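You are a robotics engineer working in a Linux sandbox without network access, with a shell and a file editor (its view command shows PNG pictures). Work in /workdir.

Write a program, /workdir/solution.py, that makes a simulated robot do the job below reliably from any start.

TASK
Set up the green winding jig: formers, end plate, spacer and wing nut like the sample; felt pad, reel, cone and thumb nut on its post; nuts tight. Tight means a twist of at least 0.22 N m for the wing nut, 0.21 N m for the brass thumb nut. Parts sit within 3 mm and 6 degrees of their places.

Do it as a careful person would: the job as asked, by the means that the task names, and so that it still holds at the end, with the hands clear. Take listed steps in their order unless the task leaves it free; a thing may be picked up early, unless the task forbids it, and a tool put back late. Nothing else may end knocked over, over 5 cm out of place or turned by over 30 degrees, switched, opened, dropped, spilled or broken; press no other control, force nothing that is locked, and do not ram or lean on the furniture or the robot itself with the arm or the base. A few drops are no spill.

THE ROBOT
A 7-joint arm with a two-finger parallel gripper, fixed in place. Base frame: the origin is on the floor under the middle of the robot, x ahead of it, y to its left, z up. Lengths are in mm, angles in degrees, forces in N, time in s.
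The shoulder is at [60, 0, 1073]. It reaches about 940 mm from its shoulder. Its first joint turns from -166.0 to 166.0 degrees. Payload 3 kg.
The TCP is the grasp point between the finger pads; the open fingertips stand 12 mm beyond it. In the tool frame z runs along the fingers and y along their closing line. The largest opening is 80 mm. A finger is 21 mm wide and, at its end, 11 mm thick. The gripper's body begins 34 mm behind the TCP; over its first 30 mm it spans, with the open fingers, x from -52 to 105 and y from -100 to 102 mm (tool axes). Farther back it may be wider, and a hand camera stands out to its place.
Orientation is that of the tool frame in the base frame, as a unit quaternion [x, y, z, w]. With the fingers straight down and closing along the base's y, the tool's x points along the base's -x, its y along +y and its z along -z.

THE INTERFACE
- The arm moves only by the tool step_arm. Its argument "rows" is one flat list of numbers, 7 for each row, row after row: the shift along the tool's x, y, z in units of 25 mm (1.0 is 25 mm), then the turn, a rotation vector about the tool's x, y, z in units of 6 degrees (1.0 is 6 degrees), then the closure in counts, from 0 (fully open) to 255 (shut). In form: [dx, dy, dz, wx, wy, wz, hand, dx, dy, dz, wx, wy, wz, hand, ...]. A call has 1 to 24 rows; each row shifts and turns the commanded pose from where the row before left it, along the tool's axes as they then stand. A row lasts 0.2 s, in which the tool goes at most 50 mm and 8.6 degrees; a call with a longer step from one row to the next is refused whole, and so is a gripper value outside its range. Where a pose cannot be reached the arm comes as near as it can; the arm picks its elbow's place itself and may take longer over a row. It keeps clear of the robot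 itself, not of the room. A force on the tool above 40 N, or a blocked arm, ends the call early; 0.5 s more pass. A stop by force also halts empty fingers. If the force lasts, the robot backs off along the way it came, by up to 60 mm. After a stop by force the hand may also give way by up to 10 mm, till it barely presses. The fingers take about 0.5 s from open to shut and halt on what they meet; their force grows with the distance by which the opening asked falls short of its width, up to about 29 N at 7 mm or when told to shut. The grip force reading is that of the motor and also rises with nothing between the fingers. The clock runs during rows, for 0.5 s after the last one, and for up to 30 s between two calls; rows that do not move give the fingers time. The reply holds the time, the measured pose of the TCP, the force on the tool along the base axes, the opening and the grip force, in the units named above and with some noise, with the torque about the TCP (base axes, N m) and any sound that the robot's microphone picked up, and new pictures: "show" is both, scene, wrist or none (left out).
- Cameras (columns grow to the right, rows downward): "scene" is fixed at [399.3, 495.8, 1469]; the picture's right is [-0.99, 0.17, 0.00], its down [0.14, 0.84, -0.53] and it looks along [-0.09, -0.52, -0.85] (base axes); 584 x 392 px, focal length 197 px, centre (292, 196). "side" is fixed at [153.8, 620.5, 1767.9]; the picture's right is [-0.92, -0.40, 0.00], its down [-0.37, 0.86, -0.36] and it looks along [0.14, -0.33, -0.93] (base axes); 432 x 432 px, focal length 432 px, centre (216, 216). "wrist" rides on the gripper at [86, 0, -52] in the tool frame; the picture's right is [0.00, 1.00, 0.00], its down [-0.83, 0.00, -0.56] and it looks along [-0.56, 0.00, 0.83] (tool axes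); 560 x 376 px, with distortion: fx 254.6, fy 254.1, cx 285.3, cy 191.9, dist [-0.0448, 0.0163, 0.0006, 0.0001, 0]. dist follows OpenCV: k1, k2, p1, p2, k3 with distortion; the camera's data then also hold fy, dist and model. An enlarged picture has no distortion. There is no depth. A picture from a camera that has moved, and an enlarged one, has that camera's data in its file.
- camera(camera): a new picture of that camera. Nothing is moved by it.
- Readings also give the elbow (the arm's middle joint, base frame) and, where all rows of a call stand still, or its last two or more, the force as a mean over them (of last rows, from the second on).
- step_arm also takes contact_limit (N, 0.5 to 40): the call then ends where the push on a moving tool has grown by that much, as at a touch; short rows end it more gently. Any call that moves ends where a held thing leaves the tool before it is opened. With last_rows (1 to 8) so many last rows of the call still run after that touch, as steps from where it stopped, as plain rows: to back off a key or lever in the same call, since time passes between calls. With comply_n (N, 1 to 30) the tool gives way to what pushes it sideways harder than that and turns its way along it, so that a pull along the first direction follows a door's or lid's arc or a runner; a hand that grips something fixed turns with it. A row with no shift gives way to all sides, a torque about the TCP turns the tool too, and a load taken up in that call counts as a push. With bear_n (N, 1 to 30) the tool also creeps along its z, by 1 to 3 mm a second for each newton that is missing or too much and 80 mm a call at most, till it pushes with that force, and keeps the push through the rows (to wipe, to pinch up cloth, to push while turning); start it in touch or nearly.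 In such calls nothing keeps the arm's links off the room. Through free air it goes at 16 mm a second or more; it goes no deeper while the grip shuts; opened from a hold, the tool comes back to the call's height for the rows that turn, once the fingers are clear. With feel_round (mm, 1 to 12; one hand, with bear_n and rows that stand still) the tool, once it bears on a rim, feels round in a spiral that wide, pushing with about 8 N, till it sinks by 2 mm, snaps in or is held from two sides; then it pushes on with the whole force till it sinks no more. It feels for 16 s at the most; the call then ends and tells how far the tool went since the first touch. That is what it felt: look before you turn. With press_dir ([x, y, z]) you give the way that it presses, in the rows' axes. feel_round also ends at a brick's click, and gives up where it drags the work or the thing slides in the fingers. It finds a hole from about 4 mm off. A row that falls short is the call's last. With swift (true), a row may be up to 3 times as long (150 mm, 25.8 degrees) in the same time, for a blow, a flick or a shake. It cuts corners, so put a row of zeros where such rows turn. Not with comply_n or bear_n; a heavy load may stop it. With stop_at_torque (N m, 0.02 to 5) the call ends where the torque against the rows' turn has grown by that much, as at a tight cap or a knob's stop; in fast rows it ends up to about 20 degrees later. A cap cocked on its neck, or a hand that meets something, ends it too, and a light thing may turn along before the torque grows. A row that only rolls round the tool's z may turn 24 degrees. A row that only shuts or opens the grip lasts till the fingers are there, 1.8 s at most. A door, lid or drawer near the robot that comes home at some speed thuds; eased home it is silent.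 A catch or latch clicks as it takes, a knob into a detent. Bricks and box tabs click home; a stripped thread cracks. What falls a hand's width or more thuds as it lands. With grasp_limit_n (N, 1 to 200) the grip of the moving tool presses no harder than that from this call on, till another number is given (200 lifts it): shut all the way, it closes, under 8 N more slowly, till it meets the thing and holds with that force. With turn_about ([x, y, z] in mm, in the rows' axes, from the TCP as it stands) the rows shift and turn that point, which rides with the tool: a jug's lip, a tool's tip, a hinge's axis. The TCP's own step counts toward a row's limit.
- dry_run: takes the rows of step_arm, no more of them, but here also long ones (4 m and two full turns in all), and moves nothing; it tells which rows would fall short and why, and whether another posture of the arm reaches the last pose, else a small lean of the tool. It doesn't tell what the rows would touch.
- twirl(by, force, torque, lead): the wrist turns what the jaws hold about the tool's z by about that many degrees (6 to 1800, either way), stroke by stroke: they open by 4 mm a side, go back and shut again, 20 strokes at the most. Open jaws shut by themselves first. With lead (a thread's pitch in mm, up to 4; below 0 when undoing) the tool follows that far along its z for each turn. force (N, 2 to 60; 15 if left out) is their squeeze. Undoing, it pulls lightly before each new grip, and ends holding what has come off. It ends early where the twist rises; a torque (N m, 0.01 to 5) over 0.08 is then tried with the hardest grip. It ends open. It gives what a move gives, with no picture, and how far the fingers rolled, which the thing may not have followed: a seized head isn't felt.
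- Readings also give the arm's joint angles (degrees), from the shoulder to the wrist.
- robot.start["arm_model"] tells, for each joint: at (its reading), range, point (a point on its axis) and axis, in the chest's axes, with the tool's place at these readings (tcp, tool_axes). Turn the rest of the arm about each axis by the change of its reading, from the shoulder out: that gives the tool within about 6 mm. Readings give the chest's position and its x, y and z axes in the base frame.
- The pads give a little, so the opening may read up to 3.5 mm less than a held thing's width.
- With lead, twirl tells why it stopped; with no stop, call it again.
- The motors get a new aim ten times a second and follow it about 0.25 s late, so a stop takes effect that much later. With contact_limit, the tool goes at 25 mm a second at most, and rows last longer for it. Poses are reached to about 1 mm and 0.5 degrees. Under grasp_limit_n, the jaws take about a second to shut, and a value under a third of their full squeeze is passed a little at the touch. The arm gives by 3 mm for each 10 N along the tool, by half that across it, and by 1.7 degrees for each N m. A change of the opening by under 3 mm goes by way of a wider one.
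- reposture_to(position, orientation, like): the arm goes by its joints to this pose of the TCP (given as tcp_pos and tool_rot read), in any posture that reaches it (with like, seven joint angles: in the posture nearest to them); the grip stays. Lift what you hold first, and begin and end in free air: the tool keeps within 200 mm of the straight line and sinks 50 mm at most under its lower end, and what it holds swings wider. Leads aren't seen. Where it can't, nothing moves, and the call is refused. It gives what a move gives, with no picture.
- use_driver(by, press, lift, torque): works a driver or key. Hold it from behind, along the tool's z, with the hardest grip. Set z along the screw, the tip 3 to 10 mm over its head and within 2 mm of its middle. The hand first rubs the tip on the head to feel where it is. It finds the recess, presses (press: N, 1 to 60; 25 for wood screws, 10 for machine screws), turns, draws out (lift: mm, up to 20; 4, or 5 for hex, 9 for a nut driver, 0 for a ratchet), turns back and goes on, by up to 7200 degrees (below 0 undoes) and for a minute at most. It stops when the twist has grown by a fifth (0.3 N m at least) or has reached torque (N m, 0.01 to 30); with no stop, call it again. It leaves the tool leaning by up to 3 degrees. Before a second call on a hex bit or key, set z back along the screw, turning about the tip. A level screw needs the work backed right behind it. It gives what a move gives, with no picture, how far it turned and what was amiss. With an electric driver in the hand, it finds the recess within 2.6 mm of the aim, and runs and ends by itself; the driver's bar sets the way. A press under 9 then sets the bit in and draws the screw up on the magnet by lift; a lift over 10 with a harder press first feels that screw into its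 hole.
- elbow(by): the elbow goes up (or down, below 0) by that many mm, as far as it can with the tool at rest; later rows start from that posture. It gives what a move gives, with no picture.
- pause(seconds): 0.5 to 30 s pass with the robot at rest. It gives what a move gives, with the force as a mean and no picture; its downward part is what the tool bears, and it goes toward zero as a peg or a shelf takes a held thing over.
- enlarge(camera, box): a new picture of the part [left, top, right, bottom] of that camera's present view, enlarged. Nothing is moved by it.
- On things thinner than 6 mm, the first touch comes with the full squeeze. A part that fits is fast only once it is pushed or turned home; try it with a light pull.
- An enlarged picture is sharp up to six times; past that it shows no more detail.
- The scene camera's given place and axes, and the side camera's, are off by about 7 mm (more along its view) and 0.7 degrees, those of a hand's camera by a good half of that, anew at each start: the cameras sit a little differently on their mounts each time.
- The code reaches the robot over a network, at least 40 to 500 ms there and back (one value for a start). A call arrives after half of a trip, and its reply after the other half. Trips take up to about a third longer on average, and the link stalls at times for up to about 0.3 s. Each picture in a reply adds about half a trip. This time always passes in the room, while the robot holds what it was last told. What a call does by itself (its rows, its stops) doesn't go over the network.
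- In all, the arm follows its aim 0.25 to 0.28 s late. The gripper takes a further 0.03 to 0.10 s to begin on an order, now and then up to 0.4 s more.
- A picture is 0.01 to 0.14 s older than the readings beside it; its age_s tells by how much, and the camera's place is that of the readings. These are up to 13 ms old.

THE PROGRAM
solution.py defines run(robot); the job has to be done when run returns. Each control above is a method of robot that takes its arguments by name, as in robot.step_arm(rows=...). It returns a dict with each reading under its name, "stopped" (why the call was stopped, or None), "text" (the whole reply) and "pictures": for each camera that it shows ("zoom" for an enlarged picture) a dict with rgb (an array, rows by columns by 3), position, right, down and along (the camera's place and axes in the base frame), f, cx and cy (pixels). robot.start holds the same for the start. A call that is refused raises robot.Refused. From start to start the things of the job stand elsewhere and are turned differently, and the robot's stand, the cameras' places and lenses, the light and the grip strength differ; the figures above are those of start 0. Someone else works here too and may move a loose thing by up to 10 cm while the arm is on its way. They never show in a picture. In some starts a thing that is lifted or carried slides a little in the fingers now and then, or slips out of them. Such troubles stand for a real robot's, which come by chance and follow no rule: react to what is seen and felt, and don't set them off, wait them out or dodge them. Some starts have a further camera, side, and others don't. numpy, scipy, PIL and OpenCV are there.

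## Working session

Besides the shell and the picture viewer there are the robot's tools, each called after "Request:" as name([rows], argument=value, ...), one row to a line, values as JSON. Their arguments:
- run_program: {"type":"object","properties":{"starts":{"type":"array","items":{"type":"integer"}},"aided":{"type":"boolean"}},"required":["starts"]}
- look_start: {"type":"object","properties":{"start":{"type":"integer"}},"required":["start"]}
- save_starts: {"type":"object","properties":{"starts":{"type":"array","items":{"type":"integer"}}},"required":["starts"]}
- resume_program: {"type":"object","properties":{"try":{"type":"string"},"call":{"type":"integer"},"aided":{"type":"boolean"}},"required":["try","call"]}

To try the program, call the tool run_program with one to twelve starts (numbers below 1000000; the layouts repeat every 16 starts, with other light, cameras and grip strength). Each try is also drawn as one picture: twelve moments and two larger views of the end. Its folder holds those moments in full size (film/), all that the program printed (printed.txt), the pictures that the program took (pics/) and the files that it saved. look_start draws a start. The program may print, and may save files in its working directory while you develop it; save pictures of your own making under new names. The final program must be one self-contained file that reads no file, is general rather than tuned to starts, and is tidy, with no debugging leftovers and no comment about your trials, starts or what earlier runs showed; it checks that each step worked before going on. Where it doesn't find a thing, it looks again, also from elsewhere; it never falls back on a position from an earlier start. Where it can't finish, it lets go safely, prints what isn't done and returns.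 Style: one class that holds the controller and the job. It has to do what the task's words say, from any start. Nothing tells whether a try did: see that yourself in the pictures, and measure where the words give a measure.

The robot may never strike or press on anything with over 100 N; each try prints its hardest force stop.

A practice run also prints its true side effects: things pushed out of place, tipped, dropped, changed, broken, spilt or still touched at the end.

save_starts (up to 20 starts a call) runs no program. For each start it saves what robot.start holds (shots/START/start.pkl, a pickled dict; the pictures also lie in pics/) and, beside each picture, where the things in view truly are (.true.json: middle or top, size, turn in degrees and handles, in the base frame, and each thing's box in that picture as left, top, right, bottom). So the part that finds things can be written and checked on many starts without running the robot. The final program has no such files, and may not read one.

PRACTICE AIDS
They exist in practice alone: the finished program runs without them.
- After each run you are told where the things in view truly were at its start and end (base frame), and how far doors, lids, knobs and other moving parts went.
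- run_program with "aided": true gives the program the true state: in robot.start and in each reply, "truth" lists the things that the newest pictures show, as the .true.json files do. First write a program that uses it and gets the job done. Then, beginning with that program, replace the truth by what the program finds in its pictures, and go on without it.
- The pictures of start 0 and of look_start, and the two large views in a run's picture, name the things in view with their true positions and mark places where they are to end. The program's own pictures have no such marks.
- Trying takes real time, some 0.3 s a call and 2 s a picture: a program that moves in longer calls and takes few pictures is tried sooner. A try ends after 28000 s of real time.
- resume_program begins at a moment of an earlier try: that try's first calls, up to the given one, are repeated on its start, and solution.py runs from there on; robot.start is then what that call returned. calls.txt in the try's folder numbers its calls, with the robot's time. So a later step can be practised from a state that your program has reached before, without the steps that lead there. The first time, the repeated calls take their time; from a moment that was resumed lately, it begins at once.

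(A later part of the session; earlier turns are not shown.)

```bash
cd /workdir && cat src/b_pictures.py
```

```text
# ---------------------------------------------------------------- pictures

def make_view(picture):
    """A picture free of distortion, with its camera's matrix and pose."""
    lens = np.array([[picture['f'], 0, picture['cx'] - .5],
                     [0, picture.get('fy') or picture['f'], picture['cy'] - .5], [0, 0, 1]])
    rgb = np.ascontiguousarray(picture['rgb'])
    if picture.get('dist') is not None:
        maps = cv2.initUndistortRectifyMap(lens, np.array(picture['dist'], float), None, lens, rgb.shape[1::-1],
                                           cv2.CV_32FC1)
        rgb = cv2.remap(rgb, *maps, cv2.INTER_CUBIC, borderMode=cv2.BORDER_REPLICATE)
    axes = Rotation.from_matrix(np.column_stack([picture['right'], picture['down'], picture['along']]))
    frame = pose(picture['position'], np.degrees(axes.as_rotvec()))
    rgb = rgb.astype(np.float32)
    return Record(rgb=rgb, tone=cv2.GaussianBlur(16 * np.sqrt(rgb + 8), (0, 0), .7), lens=lens, frame=frame,
                  clear=np.ones(rgb.shape[:2], np.float32))


def pixels(lens, camera, points):
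    rays = moved(inv(camera), points) @ lens.T
    return rays[..., :2] / np.maximum(rays[..., 2:], 1)


def sample(image, spots):
    spots = np.asarray(spots, np.float32)
    return cv2.remap(image, spots.reshape(len(spots), -1, 2), None, cv2.INTER_LINEAR).reshape(
        spots.shape[:-1] + image.shape[2:])


def make_grid(frame, size, cell):
    """A level grid of (columns, rows) cells centred on the frame; matrix takes a cell to the base frame."""
    corner = pose((-(size[0] // 2) * cell, -(size[1] // 2) * cell, 0))
    return Record(matrix=frame @ corner @ np.diag([cell, cell, 1, 1]), size=tuple(size), cell=cell)


def cells(grid, points):
    return moved(inv(grid.matrix), points)[..., :2]


def rectify(view, image, grid, height=0):
    """One of the view's images laid onto the grid's plane, raised by height; 0 where it doesn't show."""
    homography = view.lens @ (inv(view.frame) @ grid.matrix @ pose(height * Z))[:3, [0, 1, 3]]
    flat = cv2.warpPerspective(image, homography, grid.size, flags=cv2.INTER_LINEAR | cv2.WARP_INVERSE_MAP)
    rows, columns = np.ogrid[:grid.size[1], :grid.size[0]]
    flat[homography[2] @ np.array([columns, rows, 1], object) <= 0] = 0
    return flat


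def edge_field(view, grid, height=0):
    """Edges on the grid as complex numbers with twice the gradient's angle, and where the view shows the grid."""
    shrink = grid.cell * view.lens[0, 0] / norm(place_of(view.frame) - moved(grid.matrix, (*np.divide(grid.size, 2), 0)))
    tone = cv2.GaussianBlur(view.tone, (0, 0), .5 * shrink) if shrink > 1.5 else view.tone
    flat = rectify(view, tone, grid, height)
    shown = cv2.erode(rectify(view, view.clear, grid, height), np.ones((3, 3))) > .99
    gradient = cv2.Sobel(flat, -1, 1, 0, scale=.125) + 1j * cv2.Sobel(flat, -1, 0, 1, scale=.125)
    field = (gradient ** 2).sum(2)
    return shown * field / (np.abs(field) + 25), shown


def edge_stamp(grid, points, steps):
    """The edge field that these samples (in cells) would make."""
    stamp = np.zeros(grid.size[::-1], np.complex64)
    along = steps @ [1, 1j]
    values = -along ** 2 / (np.abs(along) + 1e-9)
    low = np.floor(points).astype(int)
    for corner in product((0, 1), repeat=2):
        share = np.prod(1 - np.abs(points - low - corner), axis=1)
        np.add.at(stamp, tuple(((low + corner) % grid.size).T[::-1]), share * values)
    return stamp


def sweep(shape, views, guesses, reach, rises=(0,), cell=1., screens=(), keep=1):
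    """Slide each guessed pose by up to reach, and up by each of rises; give those that meet the most edges."""
    centre = np.mean([moved(guess, shape.middle) for guess in guesses], axis=0)
    size = fft.next_fast_len(int(2 * (1.4 * shape.radius + 1.5 * reach) / cell))
    grid = make_grid(pose(centre), (size, size), cell)
    eyes = [place_of(view.frame) for view in views]
    waves = 2j * np.pi * fft.fftfreq(size)
    spectra = []
    for view, eye in zip(views, eyes):
        drifts = np.outer(rises, (centre - eye)[:2] / (eye - centre)[2]) / cell
        phases = np.exp(waves * drifts[:, 0, None, None] + waves[:, None] * drifts[:, 1, None, None])
        spectra.append((fft.fft2(edge_field(view, grid)[0]) * phases).astype(np.complex64))
    slides = np.arange(-int(reach / cell), int(reach / cell) + 1)
    found = []
    for guess in guesses:
        total = 0
        for eye, spectrum in zip(eyes, spectra):
            points, steps = outline(shape, guess, eye, screens)
            rays = moved(guess, [points, points + steps]) - eye
            starts, ends = cells(grid, eye + rays * (centre - eye)[2] / rays[..., 2:])
            stamp = edge_stamp(grid, starts, ends - starts)
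            total = total + spectrum * np.conj(fft.fft2(stamp))
        scores = fft.ifft2(total).real[:, slides[:, None], slides]
        rise, row, column = np.unravel_index(scores.argmax(), scores.shape)
        found.append((scores.max(), pose((slides[column] * cell, slides[row] * cell, rises[rise])) @ guess))
    return [frame for _, frame in sorted(found, key=lambda entry: -entry[0])[:keep]]


def match_edges(shape, frame, view, camera, span, screens):
    """For the edge samples in sight, the nearest edge in the picture within span across them."""
    points, steps = outline(shape, frame, place_of(camera), screens)
    spots = pixels(view.lens, camera, moved(frame, points))
    if len(points):
        shown = sample(view.clear, spots) > .99
        points, steps, spots = points[shown], steps[shown], spots[shown]
    if not len(points):
        return None
    scale = view.lens[0, 0] / norm(moved(frame, shape.middle) - place_of(camera))
    along = pixels(view.lens, camera, moved(frame, points + steps)) - spots
    lengths, along = norm(along, axis=1) / scale, unit(along)
    across = along[:, ::-1] * [1, -1]
    reach, stride = max(span * scale, 2), max(scale / 8, .5)
    offsets = stride * np.arange(-int(reach / stride) - 2, int(reach / stride) + 3)
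    lines = spots[:, None] + offsets[:, None] * across[:, None]
    profile = sum(sample(view.tone, lines + 3 * stride * k * along[:, None]) for k in (-1, 0, 1)) / 3
    slope = norm(profile[:, 2:] - profile[:, :-2], axis=2)
    before, here, after = slope[:, :-2], slope[:, 1:-1], slope[:, 2:]
    merit = ((here > before) & (here >= after)) * np.sqrt(here) * np.exp(-(offsets[2:-2] / reach) ** 2)
    best = np.arange(len(points)), merit.argmax(1)
    bend = np.minimum(before[best] - 2 * here[best] + after[best], -1e-6)
    offset = offsets[2:-2][best[1]] + stride * np.clip((before[best] - after[best]) / (2 * bend), -1, 1)
    strength = (merit[best] > 0) * np.clip((here[best] - 1.5) / 4, 0, 1)
    return Record(view=view, points=points, targets=spots + offset[:, None] * across, across=across / scale,
                  misses=offset / scale, lengths=lengths, strength=strength, blur=max(.4, .9 / scale))


LEVEL = (30, 30, .01, .01, .01, 30)
FREE = (10, 10, 10, 30, 30, 30)


def fit(shape, frame, views, freedom, spans=(2.5, 1.5, .8, .8), screens=(), mount_freedom=None):
    """Fit a pose to the edges in the views, and with mount_freedom the camera's mount too.

    freedom is the room to shift along the base's axes and to turn about them. support is the share of
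    the outline that lies on edges, evidence the length of it less a part of the rest.
    """
    centre = moved(frame, shape.middle)
    room = np.array([*freedom, *(mount_freedom or ())], float)
    change = np.zeros(len(room))

    def unpack(values):
        mount = pose(values[6:9], values[9:]) if mount_freedom else np.eye(4)
        return pose(centre + values[:3], values[3:6]) @ pose(-centre) @ frame, mount

    def misses(values):
        fitted, mount = unpack(values)
        return np.concatenate([((pixels(m.view.lens, m.view.frame @ mount, moved(fitted, m.points)) - m.targets)
                                * m.across).sum(1) for m in matches])

    for span in spans:
        fitted, mount = unpack(change)
        matches = [match_edges(shape, fitted, view, view.frame @ mount, span, screens) for view in views]
        matches = [m for m in matches if m]
        if not matches:
            return Record(frame=frame, mount=np.eye(4), support=0., evidence=0.)
        trust = np.concatenate([m.lengths * m.strength / m.blur ** 2 for m in matches])
        blur = np.concatenate([np.full(len(m.points), m.blur) for m in matches])
        now = misses(change)
        slopes = np.column_stack([(misses(change + .01 * nudge) - now) / .01 for nudge in np.eye(len(room))])
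        step = 0 * change
        for _ in range(4):
            weights = trust / (1 + ((now + slopes @ step) / np.maximum(span / 3, blur / 2)) ** 2)
            step = -np.linalg.solve(slopes.T * weights @ slopes + np.diag(room ** -2),
                                    slopes.T * weights @ now + change * room ** -2)
        change = change + step
    lengths = np.concatenate([m.lengths for m in matches])
    agreement = np.concatenate([m.strength for m in matches]) * np.exp(-(misses(change) / blur) ** 2 / 2)
    fitted, mount = unpack(change)
    return Record(frame=fitted, mount=mount, support=lengths @ agreement / lengths.sum(),
                  evidence=lengths @ (agreement - .35) / len(views))


def spot_jig(view):
    """The rough pose, up to half a turn, of a green patch of the jig's size within the arm's reach; or None."""
    grid = make_grid(pose((SHOULDER[0], 0, USUAL_BENCH + 12)), (640, 640), 3)
    red, green, blue = np.moveaxis(rectify(view, view.rgb / np.median(view.rgb, (0, 1)) ** .5, grid), 2, 0)
    mask = (green > 1.2 * red + .1) & (green > 1.08 * blue + .1)
    mask = cv2.morphologyEx(cv2.morphologyEx(mask.astype(np.uint8), cv2.MORPH_OPEN, np.ones((3, 3))),
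                            cv2.MORPH_CLOSE, np.ones((9, 9)))
    best, least = None, 110
    for contour in cv2.findContours(mask, cv2.RETR_EXTERNAL, cv2.CHAIN_APPROX_SIMPLE)[0]:
        centre, sides, yaw = cv2.minAreaRect(contour)
        misfit = norm(np.sort(sides) * grid.cell - (109, 213))
        position = moved(grid.matrix, (*centre, -12))
        if misfit < least and 250 < norm((position - SHOULDER)[:2]) < 880:
            best, least = pose(position, (yaw + 90 * (sides[0] < sides[1])) * Z), misfit
    return best
```

```bash
cd /workdir && cat src/c_arm.py src/d_tmp.py src/z_dev.py; nproc; free -g
```

```text
class JigSetup:
    """The arm's controller and the job."""

    def __init__(self, robot):
        self.robot = robot
        self.chain = Record(**{key: np.array(value, float) for key, value in robot.start['arm_model'].items()})
        self.chest = np.array(robot.start['chest position'], float)
        self.read(robot.start)
        self.home = self.tool
        self.closure = 0
        self.mount = np.eye(4)
        self.jig = None
        self.bench = USUAL_BENCH
        self.spindle_parts, self.post_parts = make_parts()
        self.parts = self.spindle_parts + self.post_parts

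    # ------------------------------------------------------------ the arm

    def read(self, reply):
        """Take in a reply; tell why its call was stopped, if it was."""
        self.reply = reply
        self.tool = pose(reply['tcp_pos'], np.degrees(Rotation.from_quat(reply['tool_rot']).as_rotvec()))
        self.joints = np.array(reply['joint angles'], float)
        self.opening = reply['width']
        return reply['stopped']

    def forward(self, joints):
        """The tool's pose at these joint angles, and its rate of change with each."""
        frame, points, axes = pose(self.chest), [], []
        for point, axis, change in zip(self.chain.point, unit(self.chain.axis), joints - self.chain.at):
            points.append(moved(frame, point))
            axes.append(frame[:3, :3] @ axis)
            frame = frame @ pose(point, axis * change) @ pose(-point)
        tool = pose(self.chain.tcp)
        tool[:3, :3] = self.chain.tool_axes.T
        tool = frame @ tool
        return tool, np.hstack([np.radians(np.cross(axes, place_of(tool) - points)), 4 * np.array(axes)]).T

    def posture(self, target, spare=20):
        """Joint angles with the elbow up that reach the target with the wrist spare from its stops; or None."""
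        outward = place_of(target) - SHOULDER
        bearing = np.degrees(np.arctan2(outward[1], outward[0]))
        joints = np.array([bearing, 25, 0, 100, 0, 55, bearing + 180 - yaw_of(target)])
        low, high = self.chain.range.T
        for _ in range(25):
            tool, rates = self.forward(joints)
            error = np.append(place_of(target) - place_of(tool), 4 * rotation_of(target @ inv(tool)))
            if norm(error) < 1:
                joints[6] = wrapped(joints[6] - (low[6] + high[6]) / 2) + (low[6] + high[6]) / 2
                return joints if low[6] + spare < joints[6] < high[6] - spare else None
            rates[:, 2] *= .3
            step = rates.T @ np.linalg.solve(rates @ rates.T + .1 * np.eye(6), error) * [1, 1, .3, 1, 1, 1, 1]
            joints += step * min(1, 25 / np.abs(step).max())
            joints[:6] = np.clip(joints[:6], low[:6] + [3, 3, 3, 30, 3, 5], high[:6] - 3)
        return None

    def row(self, shift=(0, 0, 0), turn=(0, 0, 0)):
        return [*np.divide(shift, 25), *np.divide(turn, 6), self.closure]

    def send(self, rows, **options):
        """Run rows; tell why they were stopped, if they were."""
        for first in range(0, len(rows), 24):
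            values = [float(value) for row in rows[first:first + 24] for value in row]
            if self.read(self.robot.step_arm(rows=values, show='none', **options)):
                break
        return self.reply['stopped']

    def follow(self, waypoints, pace=45, turn_pace=8, **options):
        """Go through the poses in straight lines, by at most pace and turn_pace a row."""
        rows, here = [], self.tool
        for there in waypoints:
            change = inv(here) @ there
            shift, turn = place_of(change), rotation_of(change)
            count = int(max(norm(shift) / pace, norm(turn) / turn_pace)) + 1
            rows += [self.row(moved(spin(-turn * i / count), shift / count), turn / count) for i in range(count)]
            here = there
        return self.send(rows, **options)

    def settle(self, target, tolerance=.6):
        """In free air, take out what is left between the tool and the target."""
        for _ in range(4):
            if norm(place_of(target) - place_of(self.tool)) < tolerance and norm(
                    rotation_of(inv(self.tool) @ target)) < .6 * tolerance:
                break
            self.follow([target], pace=10, turn_pace=3)

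    def swing(self, target, joints):
        """Go to the target by the joints, which also puts the elbow up again."""
        orientation = Rotation.from_matrix(target[:3, :3]).as_quat()
        try:
            return not self.read(self.robot.reposture_to(
                position=place_of(target).tolist(), orientation=orientation.tolist(), like=joints.tolist()))
        except self.robot.Refused:
            return False

    def set_jaws(self, opening):
        self.closure = int(np.clip(round((80 - opening) / 80 * 255), 0, 255))
        self.send([self.row()])

    # ------------------------------------------------------------ taking pictures

    def picture(self, centre=None, span=None):
        """The hand camera's view, or an enlarged one that shows span to each side of a point."""
        if centre is None:
            reply = self.robot.camera(camera='wrist')
        else:
            whole = self.robot.start['pictures']['wrist']
            camera, limits = self.tool @ CAMERA @ self.mount, np.array(whole['rgb'].shape[1::-1])
            spot = pixels(np.array([[whole['f'], 0, whole['cx']], [0, whole['f'], whole['cy']], Z]), camera, centre)
            half = np.minimum(np.maximum(span * whole['f'] / norm(centre - place_of(camera)), 31) * np.array([1.3, 1]),
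                              limits / 2)
            spot = np.clip(spot, half, limits - half)
            reply = self.robot.enlarge(camera='wrist', box=[int(side) for side in (*spot - half, *spot + half)])
        view = make_view(next(iter(reply['pictures'].values())))
        hand = view.frame @ inv(CAMERA) if centre is None else self.tool
        view.frame = view.frame @ self.mount
        slack = 6 if np.allclose(self.mount, np.eye(4)) else 1
        for solid in hand_model(self.opening).solids[4:]:
            corners = np.vstack(solid)[:, None] + slack * np.array(list(product((-1, 1), repeat=3)))
            spots = pixels(view.lens, view.frame, moved(hand, corners.reshape(-1, 3)))
            cv2.fillConvexPoly(view.clear, cv2.convexHull(spots.astype(np.int32)), 0)
        return view

    @staticmethod
    def sighting(point, distance, yaw, lean):
        """The tool pose from which the camera has the point at this distance, well clear of the fingers."""
        tool = pointing_down((0, 0, 0), yaw, lean)
        return pose(point - moved(tool, place_of(CAMERA) + distance * moved(spin(-20 * Y), Z))) @ tool

    def view_from_above(self, spots, height):
        """Whole pictures straight down onto each of the spots, or as near to them as the arm gets."""
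        views, visited = [], []
        for spot in spots:
            outward = (spot - SHOULDER)[:2]
            spot = np.append(SHOULDER[:2] + unit(outward) * np.clip(norm(outward), 340, 760), self.bench)
            target = self.sighting(spot, height, np.degrees(np.arctan2(outward[1], outward[0])) - 90, 20)
            joints = self.posture(target)
            if all(norm(spot - other) > 100 for other in visited) and joints is not None and self.swing(target, joints):
                visited.append(spot)
                views.append(self.picture())
        return views

    # ------------------------------------------------------------ finding the jig

    def rough_jig_poses(self):
        """Places where the jig may be: from the first pictures, then from a look round with the hand camera."""
        for picture in self.robot.start['pictures'].values():
            yield spot_jig(make_view(picture))
        for bearing in (0, 50, 100, -50, -100):
            for view in self.view_from_above([SHOULDER + moved(spin(bearing * Z), 450 * X)], 520):
                yield spot_jig(view)

    def find_jig(self):
        """Find the jig, and measure the bench's height and the hand camera's mount on it."""
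        for rough in self.rough_jig_poses():
            views = [] if rough is None else self.view_from_above([place_of(rough)], 380)
            rough = spot_jig(views[0]) if views else None
            if rough is not None:
                guesses = [rough @ spin((half + turn) * Z) for half in (0, 180) for turn in range(-6, 7, 2)]
                found = fit(JIG, sweep(JIG, views, guesses, 30, cell=2)[0], views, (30, 30, 30, 3, 3, 30), (5, 3, 2))
                if found.support > .3 and self.calibrate(pose(place_of(found.frame), yaw_of(found.frame) * Z), views):
                    return True
        return False

    def calibrate(self, jig, views):
        """Look at the jig from all round, and fit its pose and the camera's mount together."""
        middle, outward = moved(jig, (0, 0, 50)), place_of(jig) - SHOULDER
        bearing = np.degrees(np.arctan2(outward[1], outward[0]))
        stations = [(-90, -15), (-5, 0), (-5, 45), (-180, 0), (100, -10), (100, 45)]
        for turn, lean in stations:
            target = self.sighting(middle, 290, bearing + turn, lean)
            target[2, 3] = max(target[2, 3], jig[2, 3] + 240)
            joints = self.posture(target, spare=8)
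            if joints is not None and self.swing(target, joints):
                views.append(self.picture(middle, 105))
        found = fit(JIG, jig, views, (30, 30, 10, .01, .01, 10), (9, 7, 5, 4, 3, 2, 1.5, 1, 1),
                    mount_freedom=(4, 4, 8, .6, .6, .6))
        if found.support < .35 or len(views) < 4:
            return False
        self.jig, self.mount, self.bench = found.frame, found.mount, found.frame[2, 3]
        return True

    def run(self):
        if not self.find_jig(): print('no jig'); return
        spots = [moved(self.jig, (x, y, 0)) for i, x in enumerate(np.linspace(280, -600, 6)) for y in (130, -50, -230)[::(-1) ** i]]
        views = self.view_from_above(spots, 330)
        data = dict(views=views, jig=self.jig, mount=self.mount, close={}, pins=[])
        tip = moved(self.jig, (SPINDLE_X, 0, SPINDLE_TIP))
        for turn in (90, 180, 270):
            t = pointing_down(tip + 45 * Z, yaw_of(self.jig) + turn); j = self.posture(t, 5)
            if j is not None and self.swing(pose(45 * Z) @ t, j):
                self.follow([t]); data['pins'].append(self.picture(tip - 50 * Z, 75)); self.follow([pose(45 * Z) @ t])
        for name in ('black cone', 'brass thumb nut', 'wing nut', 'aluminium spacer'):
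            p = np.array(self.robot.truth[name]['centre']); o = p - SHOULDER; b = np.degrees(np.arctan2(o[1], o[0]))
            data['close'][name] = []
            for turn, lean in ((-90, 45), (-90, -8), (0, 40), (0, 25), (-170, 0)):
                t = self.sighting(p, 300, b + turn, lean); t[2, 3] = max(t[2, 3], self.bench + 235); j = self.posture(t, 5)
                if len(data['close'][name]) < 3 and j is not None and self.swing(t, j): data['close'][name].append(self.picture(p, 45))
        data['truth'] = self.robot.truth
        keep('survey', data)


def run(robot):
    JigSetup(robot).run()


# ======== development wrapper
import pickle as _pickle, time as _time, functools as _ft, traceback as _tb
_log = open('log.txt', 'w'); _t0 = _time.time(); _depth = [0]
def note(*a): print('  ' * _depth[0], *a, file=_log, flush=True)
def _slim(o):
    if isinstance(o, Record) and hasattr(o, 'tone'):
        return dict(VIEW=1, rgb=np.clip(o.rgb + .5, 0, 255).astype(np.uint8), lens=o.lens, frame=o.frame, clear=(o.clear > .5))
    if isinstance(o, dict): return {k: _slim(v) for k, v in o.items()}
    if isinstance(o, (list, tuple)): return [_slim(v) for v in o]
    return o
def keep(name, o): _pickle.dump(_slim(o), open(name + '.pkl', 'wb'))
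def _f(o):
    if isinstance(o, np.ndarray) and o.shape == (4, 4):
        return '<%.1f %.1f %.1f y%.1f t%.1f>' % (*o[:3, 3], yaw_of(o), min(angle(o[:3, 2], Z), angle(o[:3, 2], -Z)) if o[2, 2] < -.5 else angle(o[:3, 2], Z))
    if isinstance(o, np.ndarray): return str(o.round(1).tolist()) if o.size < 9 else 'array'
    if isinstance(o, Record):
        if hasattr(o, 'name'): return o.name
        if hasattr(o, 'tone'): return 'view%s' % getattr(o, 'n', '')
        if hasattr(o, 'planes'): return 'shape'
        return '{' + ' '.join(k + '=' + _f(v) for k, v in vars(o).items()) + '}'
    if isinstance(o, (list, tuple)): return '[' + ' '.join(_f(v) for v in o[:7]) + (' ..%d]' % len(o) if len(o) > 7 else ']')
    if isinstance(o, (float, np.floating)): return '%.2f' % o
    return str(o)[:60]
class _Spy:
    def __init__(s, r): s._r = r; s.start = r.start; s.Refused = r.Refused; s.truth = {}; s.n = 0
    def __getattr__(s, n):
        def call(**k):
            s.n += 1
            try: r = getattr(s._r, n)(**k)
            except s.Refused as e: note('#', n, 'REFUSED', e); raise
            for t in r.get('truth', []): s.truth[t['name']] = t
            if n not in ('camera', 'enlarge'):
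                q = pose(r['tcp_pos'], np.degrees(Rotation.from_quat(r['tool_rot']).as_rotvec()))
                note('#%d' % s.n, n[:4], len(k.get('rows', [])) // 7, {a: b for a, b in k.items() if a not in ('rows', 'show', 'like', 'position', 'orientation')} or '', 't%.0f' % r['clock'], _f(q), 'F', r['ft_force'], 'Tz', r['torque'][2], 'w', r['width'], r['finger_force'],
                     'q', np.round(r['joint angles']).astype(int).tolist(), (r['stopped'] or '')[:70], r.get('sound', ''))
            return r
        return call
def _trace(fn, skip):
    @_ft.wraps(fn)
    def g(*a, **k):
        note('>', fn.__name__, ' '.join(_f(x) for x in a[skip:]), ' '.join(n + '=' + _f(v) for n, v in k.items())); _depth[0] += 1; t = _time.process_time()
        try: r = fn(*a, **k)
        finally: _depth[0] -= 1
        note('<', fn.__name__, _f(r), 'cpu %.1f real %.0f' % (_time.process_time() - t, _time.time() - _t0)); return r
    return g
def _result(fn):
    def g(*a, **k):
        r = fn(*a, **k); note('=', fn.__name__, _f(a[2]) if fn.__name__ == 'fit' else '', _f(r)); return r
    return g
fit = _result(fit); sweep = _result(sweep); spot_jig = _result(spot_jig)
_QUIET = 'read forward posture row send follow settle swing set_jaws picture sighting rough_jig_poses __init__'.split()
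_QUIET += globals().get('_MORE_QUIET', [])
for _n, _fn in list(vars(JigSetup).items()):
    if callable(_fn) and _n not in _QUIET and not isinstance(_fn, staticmethod): setattr(JigSetup, _n, _trace(_fn, 1))
_picture = JigSetup.picture; _count = [0]
def _pic(self, *a, **k):
    v = _picture(self, *a, **k); _count[0] += 1; v.n = _count[0]
    keep('v%03d' % v.n, dict(view=v, tool=self.tool, opening=self.opening, truth=dict(self.robot.truth), mount=self.mount)); return v
JigSetup.picture = _pic
def run(robot):
    job = JigSetup(_Spy(robot))
    try: job.run()
    except Exception: note(_tb.format_exc()); print(_tb.format_exc()[-600:])
    note('END real %.0f cpu %.0f' % (_time.time() - _t0, _time.process_time()))
2
               total        used        free      shared  buff/cache   available
Mem:               3           0           3           0           0           3
Swap:              0           0           0
```

```bash
cd /workdir && cat src/a_geometry.py src/b_pictures.py src/c_arm.py src/d_tmp.py src/z_dev.py > solution.py; df -h /workdir | tail -1; du -sh runs; cat mont.py; ls tmp; cat tmp/show.py
```

```text
/dev/vda        252G  2.4G   79G   3% /
1010M	runs
import sys,cv2,numpy as np
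def mont(ims,out,cols=3,scale=1.0,labels=None):
    ims=[cv2.resize(i,None,fx=scale,fy=scale,interpolation=cv2.INTER_CUBIC) if scale!=1 else i.copy() for i in ims]
    h=max(i.shape[0] for i in ims); w=max(i.shape[1] for i in ims)
    rows=(len(ims)+cols-1)//cols
    M=np.zeros((rows*h,cols*w,3),np.uint8)
    for k,i in enumerate(ims):
        i=np.ascontiguousarray(i)
        if labels: cv2.putText(i,str(labels[k]),(4,16),0,0.5,(0,255,255),1)
        M[k//cols*h:k//cols*h+i.shape[0],k%cols*w:k%cols*w+i.shape[1]]=i
    cv2.imwrite(out,M)
if __name__=='__main__':
    out,cols,scale=sys.argv[1],int(sys.argv[2]),float(sys.argv[3])
    mont([cv2.imread(f) for f in sys.argv[4:]],out,cols,scale,[f.split('/')[-1] for f in sys.argv[4:]])
a.py
hand.py
jx.pkl
jx2.pkl
m.png
m2.png
show.py
side0.png
side1.png
side2.png
side3.png
import pickle,sys,cv2
sys.path.insert(0,'/workdir')
from mont import mont
mont([pickle.load(open(f,'rb'))['zoom']['rgb'][:,:,::-1] for f in sys.argv[2:]],'/workdir/tmp/m.png',int(sys.argv[1]),1,[f.split('/')[-1] for f in sys.argv[2:]])
```

Request:
run_program(starts=[8,9,10,11,12,13,14,15], aided=true)

```text
start 8: the program ran to its end; ended at 123 s after 80 calls; force stops 0; side effects: none; picture: runs/023_start8/film.png
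truly, at the start (base frame, mm): largest former middle [647.0, 184.0, 767.0], turned -48.0 degrees; large former middle [506.0, 325.0, 767.0], turned -58.0 degrees; small former middle [733.0, 39.0, 767.0], turned 46.0 degrees; smallest former middle [581.0, 256.0, 767.0], turned -45.0 degrees; end plate middle [631.0, 388.0, 765.0], turned 41.0 degrees; aluminium spacer middle [694.0, 118.0, 768.0], turned 163.0 degrees; red felt pad middle [690.0, 299.0, 764.0], turned -39.0 degrees; copper reel middle [784.0, 171.0, 782.0], turned 19.0 degrees; black cone middle [495.0, 532.0, 768.0], turned -54.0 degrees; wing nut middle [538.0, 189.0, 768.0], turned -79.0 degrees; brass thumb nut middle [540.0, 489.0, 767.0], turned 36.0 degrees
truly, at the end (base frame, mm): largest former middle [647.0, 184.0, 767.0], turned -48.0 degrees; large former middle [506.0, 325.0, 767.0], turned -58.0 degrees; small former middle [733.0, 39.0, 767.0], turned 46.0 degrees; smallest former middle [581.0, 256.0, 767.0], turned -45.0 degrees; end plate middle [631.0, 388.0, 765.0], turned 41.0 degrees; aluminium spacer middle [694.0, 118.0, 768.0], turned 163.0 degrees; red felt pad middle [690.0, 299.0, 764.0], turned -39.0 degrees; copper reel middle [784.0, 171.0, 782.0], turned 19.0 degrees; black cone middle [495.0, 532.0, 768.0], turned -54.0 degrees; wing nut middle [538.0, 189.0, 768.0], turned -79.0 degrees; brass thumb nut middle [540.0, 489.0, 767.0], turned 36.0 degrees; oil can middle [881.0, 258.0, 853.0], turned 155.0 degrees

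start 9: the program ran to its end; ended at 117 s after 76 calls; force stops 0; side effects: none; picture: runs/023_start9/film.png
truly, at the start (base frame, mm): largest former middle [745.0, 142.0, 767.0], turned -45.0 degrees; large former middle [567.0, 245.0, 767.0], turned -123.0 degrees; small former middle [828.0, 40.0, 767.0], turned -5.0 degrees; smallest former middle [694.0, 289.0, 767.0], turned -59.0 degrees; end plate middle [587.0, 499.0, 765.0], turned -137.0 degrees; aluminium spacer middle [519.0, 541.0, 768.0], turned -152.0 degrees; red felt pad middle [837.0, 286.0, 764.0], turned 97.0 degrees; copper reel middle [629.0, 373.0, 782.0], turned 145.0 degrees; black cone middle [469.0, 594.0, 768.0], turned 177.0 degrees; wing nut middle [874.0, 145.0, 768.0], turned 172.0 degrees; brass thumb nut middle [415.0, 396.0, 770.0], turned -114.0 degrees; cone holder middle [368.0, 537.0, 768.0], turned 45.0 degrees
truly, at the end (base frame, mm): largest former middle [745.0, 142.0, 767.0], turned -45.0 degrees; large former middle [567.0, 245.0, 767.0], turned -123.0 degrees; small former middle [828.0, 40.0, 767.0], turned -5.0 degrees; smallest former middle [694.0, 289.0, 767.0], turned -59.0 degrees; end plate middle [587.0, 499.0, 765.0], turned -137.0 degrees; aluminium spacer middle [519.0, 541.0, 768.0], turned -152.0 degrees; red felt pad middle [837.0, 286.0, 764.0], turned 97.0 degrees; copper reel middle [629.0, 373.0, 782.0], turned 145.0 degrees; black cone middle [469.0, 594.0, 768.0], turned 177.0 degrees; wing nut middle [874.0, 145.0, 768.0], turned 172.0 degrees; brass thumb nut middle [415.0, 396.0, 770.0], turned -114.0 degrees; cone holder middle [368.0, 537.0, 768.0], turned 45.0 degrees; sample former set middle [336.0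, 640.0, 823.0], turned -45.0 degrees; parts tray middle [601.0, 672.0, 772.0], turned 135.0 degrees; plastic tub middle [785.0, 559.0, 803.0], turned 135.0 degrees

start 10: the program ran to its end; ended at 100 s after 78 calls; force stops 0; side effects: none; picture: runs/023_start10/film.png
truly, at the start (base frame, mm): largest former middle [615.0, 286.0, 767.0], turned -44.0 degrees; large former middle [515.0, 374.0, 767.0], turned 119.0 degrees; small former middle [737.0, 136.0, 767.0], turned 4.0 degrees; smallest former middle [595.0, 486.0, 767.0], turned -47.0 degrees; end plate middle [541.0, 561.0, 765.0], turned 142.0 degrees; aluminium spacer middle [474.0, 598.0, 768.0], turned -136.0 degrees; red felt pad middle [689.0, 361.0, 764.0], turned -73.0 degrees; copper reel middle [826.0, 226.0, 782.0], turned 138.0 degrees; black cone middle [327.0, 704.0, 768.0], turned -135.0 degrees; wing nut middle [634.0, 208.0, 768.0], turned 27.0 degrees; brass thumb nut middle [473.0, 630.0, 767.0], turned -24.0 degrees
truly, at the end (base frame, mm): largest former middle [615.0, 286.0, 767.0], turned -44.0 degrees; large former middle [515.0, 374.0, 767.0], turned 119.0 degrees; small former middle [737.0, 136.0, 767.0], turned 4.0 degrees; smallest former middle [595.0, 486.0, 767.0], turned -47.0 degrees; end plate middle [541.0, 561.0, 765.0], turned 142.0 degrees; aluminium spacer middle [474.0, 598.0, 768.0], turned -136.0 degrees; red felt pad middle [689.0, 361.0, 764.0], turned -73.0 degrees; copper reel middle [826.0, 226.0, 782.0], turned 138.0 degrees; black cone middle [327.0, 704.0, 768.0], turned -135.0 degrees; wing nut middle [634.0, 208.0, 768.0], turned 27.0 degrees; brass thumb nut middle [473.0, 630.0, 767.0], turned -24.0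 degrees; cone holder middle [262.0, 643.0, 768.0], turned 45.0 degrees; sample former set middle [230.0, 746.0, 823.0], turned -45.0 degrees; parts tray middle [495.0, 778.0, 772.0], turned 135.0 degrees; plastic tub middle [679.0, 665.0, 803.0], turned 135.0 degrees

start 11: the program ran to its end; ended at 141 s after 84 calls; force stops 0; side effects: none; picture: runs/023_start11/film.png
truly, at the start (base frame, mm): largest former middle [403.0, 199.0, 767.0], turned -38.0 degrees; large former middle [259.0, 356.0, 767.0], turned -125.0 degrees; small former middle [491.0, 98.0, 767.0], turned 27.0 degrees; smallest former middle [352.0, 289.0, 767.0], turned -43.0 degrees; end plate middle [337.0, 461.0, 765.0], turned -132.0 degrees; aluminium spacer middle [187.0, 624.0, 768.0], turned -146.0 degrees; red felt pad middle [555.0, 164.0, 764.0], turned 22.0 degrees; copper reel middle [427.0, 369.0, 782.0], turned -113.0 degrees; black cone middle [279.0, 536.0, 768.0], turned -20.0 degrees; wing nut middle [503.0, 248.0, 768.0], turned 93.0 degrees; brass thumb nut middle [133.0, 651.0, 767.0], turned -80.0 degrees; cone holder middle [14.0, 608.0, 768.0], turned 45.0 degrees; sample former set middle [-18.0, 711.0, 823.0], turned -45.0 degrees
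truly, at the end (base frame, mm): largest former middle [403.0, 199.0, 767.0], turned -38.0 degrees; large former middle [259.0, 356.0, 767.0], turned -125.0 degrees; small former middle [491.0, 98.0, 767.0], turned 27.0 degrees; smallest former middle [352.0, 289.0, 767.0], turned -43.0 degrees; end plate middle [337.0, 461.0, 765.0], turned -132.0 degrees; aluminium spacer middle [187.0, 624.0, 768.0], turned -146.0 degrees; red felt pad middle [555.0, 164.0, 764.0], turned 22.0 degrees; copper reel middle [427.0, 369.0, 782.0], turned -113.0 degrees; black cone middle [279.0, 536.0, 768.0], turned -20.0 degrees; wing nut middle [503.0, 248.0, 768.0], turned 93.0 degrees; brass thumb nut middle [133.0, 651.0, 767.0], turned -80.0 degrees; cone holder middle [14.0, 608.0, 768.0], turned 45.0 degrees; sample former set middle [-18.0, 711.0, 823.0], turned -45.0 degrees; parts tray middle [247.0, 742.0, 772.0], turned 135.0 degrees; plastic tub middle [431.0, 629.0, 803.0], turned 135.0 degrees

start 12: the program ran to its end; ended at 84 s after 52 calls; force stops 1, the hardest at 47 N; side effects: none; picture: runs/023_start12/film.png
truly, at the start (base frame, mm): largest former middle [427.0, 576.0, 767.0], turned -4.0 degrees; large former middle [316.0, 739.0, 767.0], turned -48.0 degrees; small former middle [532.0, 659.0, 767.0], turned -3.0 degrees; smallest former middle [306.0, 577.0, 767.0], turned -6.0 degrees; end plate middle [199.0, 743.0, 765.0], turned 175.0 degrees; aluminium spacer middle [185.0, 662.0, 768.0], turned -155.0 degrees; red felt pad middle [445.0, 691.0, 764.0], turned 119.0 degrees; copper reel middle [602.0, 535.0, 782.0], turned 12.0 degrees; black cone middle [140.0, 515.0, 768.0], turned 124.0 degrees; wing nut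 middle [523.0, 532.0, 768.0], turned 132.0 degrees; brass thumb nut middle [80.0, 692.0, 767.0], turned 51.0 degrees
truly, at the end (base frame, mm): largest former middle [427.0, 576.0, 767.0], turned -4.0 degrees; large former middle [316.0, 739.0, 767.0], turned -48.0 degrees; small former middle [532.0, 659.0, 767.0], turned -3.0 degrees; smallest former middle [306.0, 577.0, 767.0], turned -6.0 degrees; end plate middle [199.0, 743.0, 765.0], turned 175.0 degrees; aluminium spacer middle [185.0, 662.0, 768.0], turned -155.0 degrees; red felt pad middle [445.0, 691.0, 764.0], turned 119.0 degrees; copper reel middle [602.0, 535.0, 782.0], turned 12.0 degrees; black cone middle [140.0, 515.0, 768.0], turned 124.0 degrees; wing nut middle [523.0, 532.0, 768.0], turned 132.0 degrees; brass thumb nut middle [80.0, 692.0, 767.0], turned 51.0 degrees
no jig

start 13: the program ran to its end; ended at 111 s after 84 calls; force stops 0; side effects: none; picture: runs/023_start13/film.png
truly, at the start (base frame, mm): largest former middle [599.0, 107.0, 767.0], turned -51.0 degrees; large former middle [429.0, 237.0, 767.0], turned 104.0 degrees; small former middle [665.0, 29.0, 767.0], turned -58.0 degrees; smallest former middle [566.0, 217.0, 767.0], turned -50.0 degrees; end plate middle [448.0, 420.0, 765.0], turned 9.0 degrees; aluminium spacer middle [315.0, 256.0, 768.0], turned 38.0 degrees; red felt pad middle [652.0, 199.0, 764.0], turned -45.0 degrees; copper reel middle [556.0, 334.0, 782.0], turned -138.0 degrees; black cone middle [350.0, 527.0, 768.0], turned 57.0 degrees; wing nut middle [522.0, 148.0, 768.0], turned 157.0 degrees; brass thumb nut middle [91.0, 525.0, 767.0], turned 105.0 degrees; cone holder middle [191.0, 502.0, 768.0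], turned 45.0 degrees; sample former set middle [159.0, 605.0, 823.0], turned -45.0 degrees
truly, at the end (base frame, mm): largest former middle [599.0, 107.0, 767.0], turned -51.0 degrees; large former middle [429.0, 237.0, 767.0], turned 104.0 degrees; small former middle [665.0, 29.0, 767.0], turned -58.0 degrees; smallest former middle [566.0, 217.0, 767.0], turned -50.0 degrees; end plate middle [448.0, 420.0, 765.0], turned 9.0 degrees; aluminium spacer middle [315.0, 256.0, 768.0], turned 38.0 degrees; red felt pad middle [652.0, 199.0, 764.0], turned -45.0 degrees; copper reel middle [556.0, 334.0, 782.0], turned -138.0 degrees; black cone middle [350.0, 527.0, 768.0], turned 57.0 degrees; wing nut middle [522.0, 148.0, 768.0], turned 157.0 degrees; brass thumb nut middle [91.0, 525.0, 767.0], turned 105.0 degrees; cone holder middle [191.0, 502.0, 768.0], turned 45.0 degrees; sample former set middle [159.0, 605.0, 823.0], turned -45.0 degrees

start 14: the program ran to its end; ended at 104 s after 76 calls; force stops 0; side effects: none; picture: runs/023_start14/film.png
truly, at the start (base frame, mm): largest former middle [239.0, -636.0, 767.0], turned -134.0 degrees; large former middle [418.0, -483.0, 767.0], turned 103.0 degrees; small former middle [154.0, -716.0, 767.0], turned -89.0 degrees; smallest former middle [355.0, -575.0, 767.0], turned -132.0 degrees; end plate middle [626.0, -440.0, 765.0], turned 68.0 degrees; aluminium spacer middle [268.0, -553.0, 768.0], turned -53.0 degrees; red felt pad middle [530.0, -518.0, 764.0], turned 5.0 degrees; copper reel middle [299.0, -762.0, 782.0], turned -134.0 degrees; black cone middle [468.0, -328.0, 768.0], turned -38.0 degrees; wing nut middle [459.0, -596.0, 768.0], turned 88.0 degrees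; brass thumb nut middle [650.0, -437.0, 777.0], turned -128.0 degrees
truly, at the end (base frame, mm): largest former middle [239.0, -636.0, 767.0], turned -134.0 degrees; large former middle [418.0, -483.0, 767.0], turned 103.0 degrees; small former middle [154.0, -716.0, 767.0], turned -89.0 degrees; smallest former middle [355.0, -575.0, 767.0], turned -132.0 degrees; end plate middle [626.0, -440.0, 765.0], turned 68.0 degrees; aluminium spacer middle [268.0, -553.0, 768.0], turned -53.0 degrees; red felt pad middle [530.0, -518.0, 764.0], turned 5.0 degrees; copper reel middle [299.0, -762.0, 782.0], turned -134.0 degrees; black cone middle [468.0, -328.0, 768.0], turned -38.0 degrees; wing nut middle [459.0, -596.0, 768.0], turned 88.0 degrees; brass thumb nut middle [650.0, -437.0, 777.0], turned -128.0 degrees

start 15: the program ran to its end; ended at 106 s after 80 calls; force stops 0; side effects: none; picture: runs/023_start15/film.png
truly, at the start (base frame, mm): largest former middle [620.0, -293.0, 767.0], turned -96.0 degrees; large former middle [569.0, -76.0, 767.0], turned -17.0 degrees; small former middle [782.0, -142.0, 767.0], turned -133.0 degrees; smallest former middle [632.0, -198.0, 767.0], turned -91.0 degrees; end plate middle [787.0, -25.0, 765.0], turned -61.0 degrees; aluminium spacer middle [726.0, 152.0, 768.0], turned 101.0 degrees; red felt pad middle [588.0, -430.0, 764.0], turned 3.0 degrees; copper reel middle [727.0, -360.0, 782.0], turned -91.0 degrees; black cone middle [588.0, 151.0, 780.0], turned 6.0 degrees; wing nut middle [725.0, -461.0, 768.0], turned -159.0 degrees; brass thumb nut middle [681.0, 230.0, 772.0], turned 126.0 degrees
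truly, at the end (base frame, mm): largest former middle [620.0, -293.0, 767.0], turned -96.0 degrees; large former middle [569.0, -76.0, 767.0], turned -17.0 degrees; small former middle [782.0, -142.0, 767.0], turned -133.0 degrees; smallest former middle [632.0, -198.0, 767.0], turned -91.0 degrees; end plate middle [787.0, -25.0, 765.0], turned -61.0 degrees; aluminium spacer middle [726.0, 152.0, 768.0], turned 101.0 degrees; red felt pad middle [588.0, -430.0, 764.0], turned 3.0 degrees; copper reel middle [727.0, -360.0, 782.0], turned -91.0 degrees; black cone middle [588.0, 151.0, 780.0], turned 6.0 degrees; wing nut middle [725.0, -461.0, 768.0], turned -159.0 degrees; brass thumb nut middle [681.0, 230.0, 772.0], turned 126.0 degrees; cone holder middle [640.0, 270.0, 768.0], turned 0.0 degrees; sample former set middle [690.0, 365.0, 823.0], turned -90.0 degrees; parts tray middle [900.0, 200.0, 772.0], turned 90.0 degrees; plastic tub middle [950.0, -10.0, 803.0], turned 90.0 degrees
```

```bash
cd /workdir && cut -c1-230 runs/023_start12/log.txt | head -120
```

```text
 > run  
   > find_jig  
     = spot_jig  <54.0 591.0 760.0 y180.0 t0.0>
     > view_from_above [[54.0, 591.0, 760.0]] 380 
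       #1 repo 0  t4 <-9.6 590.5 1061.1 y0.8 t20.1> F [0.0, 0.7, -0.5] Tz -0.03 w 80.0 0.2 q [98, 11, 5, 106, -22, 69, -69]  
     < view_from_above [view1] cpu 0.1 real 4
     = spot_jig  <34.5 582.0 760.0 y180.0 t0.0>
     = sweep  [<34.5 582.0 760.0 y180.0 t0.0>]
     = fit [view1] {frame=<33.9 581.7 756.6 y-179.6 t0.4> mount=<0.0 0.0 0.0 y0.0 t0.0> support=0.82 evidence=728.35}
     > calibrate <33.9 581.7 756.6 y-179.6 t0.0> [view1] 
       #3 repo 0  t6 <103.7 584.6 1015.7 y2.5 t15.0> F [0.2, -0.2, -0.6] Tz -0.02 w 80.0 0.1 q [79, 11, 3, 112, 16, 60, -109]  
       #5 repo 0  t8 <34.5 594.7 1026.9 y87.6 t0.2> F [-0.4, 0.3, 0.0] Tz -0.03 w 80.0 0.0 q [88, 10, 4, 112, -1, 58, -174]  
       #7 repo 0  t11 <28.5 434.8 996.8 y87.6 t45.2> F [-0.4, 0.7, 0.2] Tz 0.03 w 80.0 0.0 q [78, -16, 21, 171, 11, -21, -178]  
       #9 repo 0  t17 <34.8 568.5 1027.3 y-87.2 t0.4> F [-0.3, 0.7, -0.7] Tz 0.01 w 80.0 0.1 q [89, 6, 4, 118, 0, 56, 0]  
       #11 repo 0  t20 <-16.3 570.6 1021.5 y-167.4 t9.9> F [-0.3, -0.5, -0.4] Tz -0.01 w 80.0 0.0 q [96, 8, 5, 117, -13, 56, 95]  
       #13 repo 0  t22 <176.9 613.5 996.6 y-167.1 t45.1> F [-0.2, 1.0, 0.5] Tz 0.02 w 80.0 0.0 q [66, 33, 3, 85, 34, 91, 47]  
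       = fit [view1 view2 view3 view4 view5 view6 view7] {frame=<34.6 584.6 760.3 y-178.4 t0.0> mount=<-4.2 -3.2 -6.5 y-0.5 t0.8> support=0.32 evidence=-45.35}
     < calibrate False cpu 1.6 real 23
     = spot_jig  None
     = spot_jig  <54.0 579.0 760.0 y180.0 t0.0>
     > view_from_above [[54.0, 579.0, 760.0]] 380 
       #15 repo 0  t27 <-8.9 578.5 1062.2 y0.6 t20.3> F [0.4, -0.4, 1.1] Tz 0.01 w 80.0 0.1 q [98, 9, 5, 109, -22, 68, -68]  
     < view_from_above [view8] cpu 0.1 real 28
     = spot_jig  <34.5 580.5 760.0 y180.0 t0.0>
     = sweep  [<34.5 580.5 760.0 y180.0 t0.0>]
     = fit [view8] {frame=<33.6 581.4 756.2 y-179.6 t0.5> mount=<0.0 0.0 0.0 y0.0 t0.0> support=0.82 evidence=718.96}
     > calibrate <33.6 581.4 756.2 y-179.6 t0.0> [view8] 
       #17 repo 0  t30 <103.2 584.5 1016.2 y2.5 t15.1> F [0.5, -1.4, 0.4] Tz 0.01 w 80.0 0.0 q [80, 11, 2, 112, 16, 60, -109]  
       #19 repo 0  t32 <33.9 594.6 1027.0 y87.7 t0.2> F [0.4, 0.6, 0.4] Tz 0.02 w 80.0 0.1 q [89, 10, 4, 112, -1, 58, -175]  
       #21 repo 0  t35 <27.5 435.1 995.9 y87.6 t44.9> F [-0.3, 0.0, -1.4] Tz 0.03 w 80.0 0.1 q [79, -16, 21, 171, 12, -21, -179]  
       #23 repo 0  t40 <33.9 568.2 1027.1 y-87.4 t0.3> F [0.4, -0.5, -0.2] Tz 0.02 w 80.0 0.0 q [89, 6, 4, 118, 0, 56, 0]  
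       #25 repo 0  t44 <-16.7 569.5 1021.5 y-167.5 t10.0> F [-0.2, -0.4, 0.8] Tz 0.01 w 80.0 0.1 q [96, 7, 4, 117, -13, 56, 95]  
       #27 repo 0  t46 <176.7 613.1 996.5 y-167.4 t45.1> F [0.7, 0.1, -0.8] Tz 0.03 w 80.0 0.0 q [66, 33, 3, 85, 35, 91, 47]  
       = fit [view8 view9 view10 view11 view12 view13 view14] {frame=<34.3 583.9 760.2 y-179.6 t0.0> mount=<-2.0 -3.1 -4.5 y0.2 t0.6> support=0.35 evidence=-7.81}
     < calibrate False cpu 1.4 real 48
     > view_from_above [[510.0, 0.0, 1073.0]] 520 
       #29 repo 0  t51 <509.8 62.5 1202.3 y-89.9 t19.6> F [-1.4, 0.3, -0.1] Tz -0.01 w 80.0 0.1 q [18, -17, -1, 118, -19, 85, -71]  
     < view_from_above [view15] cpu 0.1 real 52
     = spot_jig  None
     > view_from_above [[349.3, 344.7, 1073.0]] 520 
       #31 repo 0  t53 <300.4 385.4 1201.8 y-39.9 t20.0> F [-0.1, -0.3, -0.3] Tz -0.01 w 80.0 0.0 q [64, -17, 2, 118, -19, 85, -71]  
     < view_from_above [view16] cpu 0.1 real 55
     = spot_jig  <34.5 579.0 760.0 y180.0 t0.0>
     > view_from_above [[34.5, 579.0, 760.0]] 380 
       #33 repo 0  t56 <-29.7 576.5 1061.3 y2.5 t20.3> F [-1.1, 0.1, 0.0] Tz -0.01 w 80.0 0.1 q [98, 9, 7, 109, -22, 69, -68]  
     < view_from_above [view17] cpu 0.1 real 58
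     = spot_jig  <33.0 580.5 760.0 y180.0 t0.0>
     = sweep  [<33.0 580.5 760.0 y180.0 t0.0>]
     = fit [view17] {frame=<32.9 581.5 755.7 y-179.5 t0.1> mount=<0.0 0.0 0.0 y0.0 t0.0> support=0.82 evidence=704.75}
     > calibrate <32.9 581.5 755.7 y-179.5 t0.0> [view17] 
       #35 repo 0  t58 <102.6 585.2 1015.1 y2.7 t15.2> F [-0.4, 0.0, 0.9] Tz 0.01 w 80.0 0.1 q [83, 11, -1, 112, 17, 60, -110]  
       #37 repo 0  t60 <33.8 594.9 1026.2 y87.7 t0.3> F [0.3, 0.1, -0.2] Tz 0.02 w 80.0 0.2 q [87, 11, 6, 111, -1, 58, -174]  
       #39 repo 0  t63 <26.8 434.7 995.8 y87.7 t45.1> F [-0.2, 0.6, -1.0] Tz 0.0 w 80.0 0.1 q [78, -15, 22, 171, 13, -21, -179]  
       #41 repo 0  t69 <33.8 568.2 1026.6 y-87.6 t0.1> F [-0.1, 1.0, 0.1] Tz 0.02 w 80.0 0.1 q [89, 6, 4, 118, -1, 56, 1]  
       #43 repo 0  t72 <-16.7 570.3 1020.2 y-167.4 t10.0> F [-0.3, 0.5, 0.0] Tz 0.02 w 80.0 0.1 q [102, 8, -2, 117, -12, 56, 94]  
       #45 repo 0  t74 <175.7 613.4 995.6 y-167.2 t44.8> F [0.1, 0.0, -0.5] Tz 0.02 w 80.0 0.1 q [66, 33, 3, 86, 34, 90, 47]  
       = fit [view17 view18 view19 view20 view21 view22 view23] {frame=<33.2 584.7 758.5 y-177.0 t0.0> mount=<-5.7 -3.1 -4.3 y-1.6 t1.1> support=0.32 evidence=-48.04}
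     < calibrate False cpu 1.4 real 77
     > view_from_above [[-18.1, 443.2, 1073.0]] 520 
       # reposture_to REFUSED it found no way there; nothing moved
     < view_from_above [] cpu 0.0 real 78
     > view_from_above [[349.3, -344.7, 1073.0]] 520 
       #48 repo 0  t79 <397.1 -304.6 1201.5 y-139.9 t19.9> F [0.1, 0.3, 0.0] Tz 0.0 w 80.0 0.1 q [-32, -17, -2, 118, -20, 85, -71]  
     < view_from_above [view24] cpu 0.1 real 81
     = spot_jig  None
     > view_from_above [[-18.1, -443.2, 1073.0]] 520 
       #50 repo 0  t82 <43.4 -454.3 1202.2 y170.1 t19.6> F [0.7, -0.8, -0.2] Tz 0.0 w 80.0 0.0 q [-84, -17, 0, 118, -19, 85, -71]  
     < view_from_above [view25] cpu 0.1 real 84
     = spot_jig  <-198.1 -550.1 760.0 y81.9 t0.0>
     > view_from_above [[-198.1, -550.1, 760.0]] 380 
       #52 repo 0  t84 <-65.4 -546.5 1120.2 y159.9 t19.8> F [2.5, 5.2, 0.5] Tz 0.04 w 80.0 0.0 q [-88, 3, -8, 108, -20, 75, -71] the force on the tool passed its limit at 47 N (the readings are from  
     < view_from_above [] cpu 0.0 real 85
   < find_jig False cpu 6.1 real 85
 < run None cpu 6.1 real 85
 END real 85 cpu 7
```

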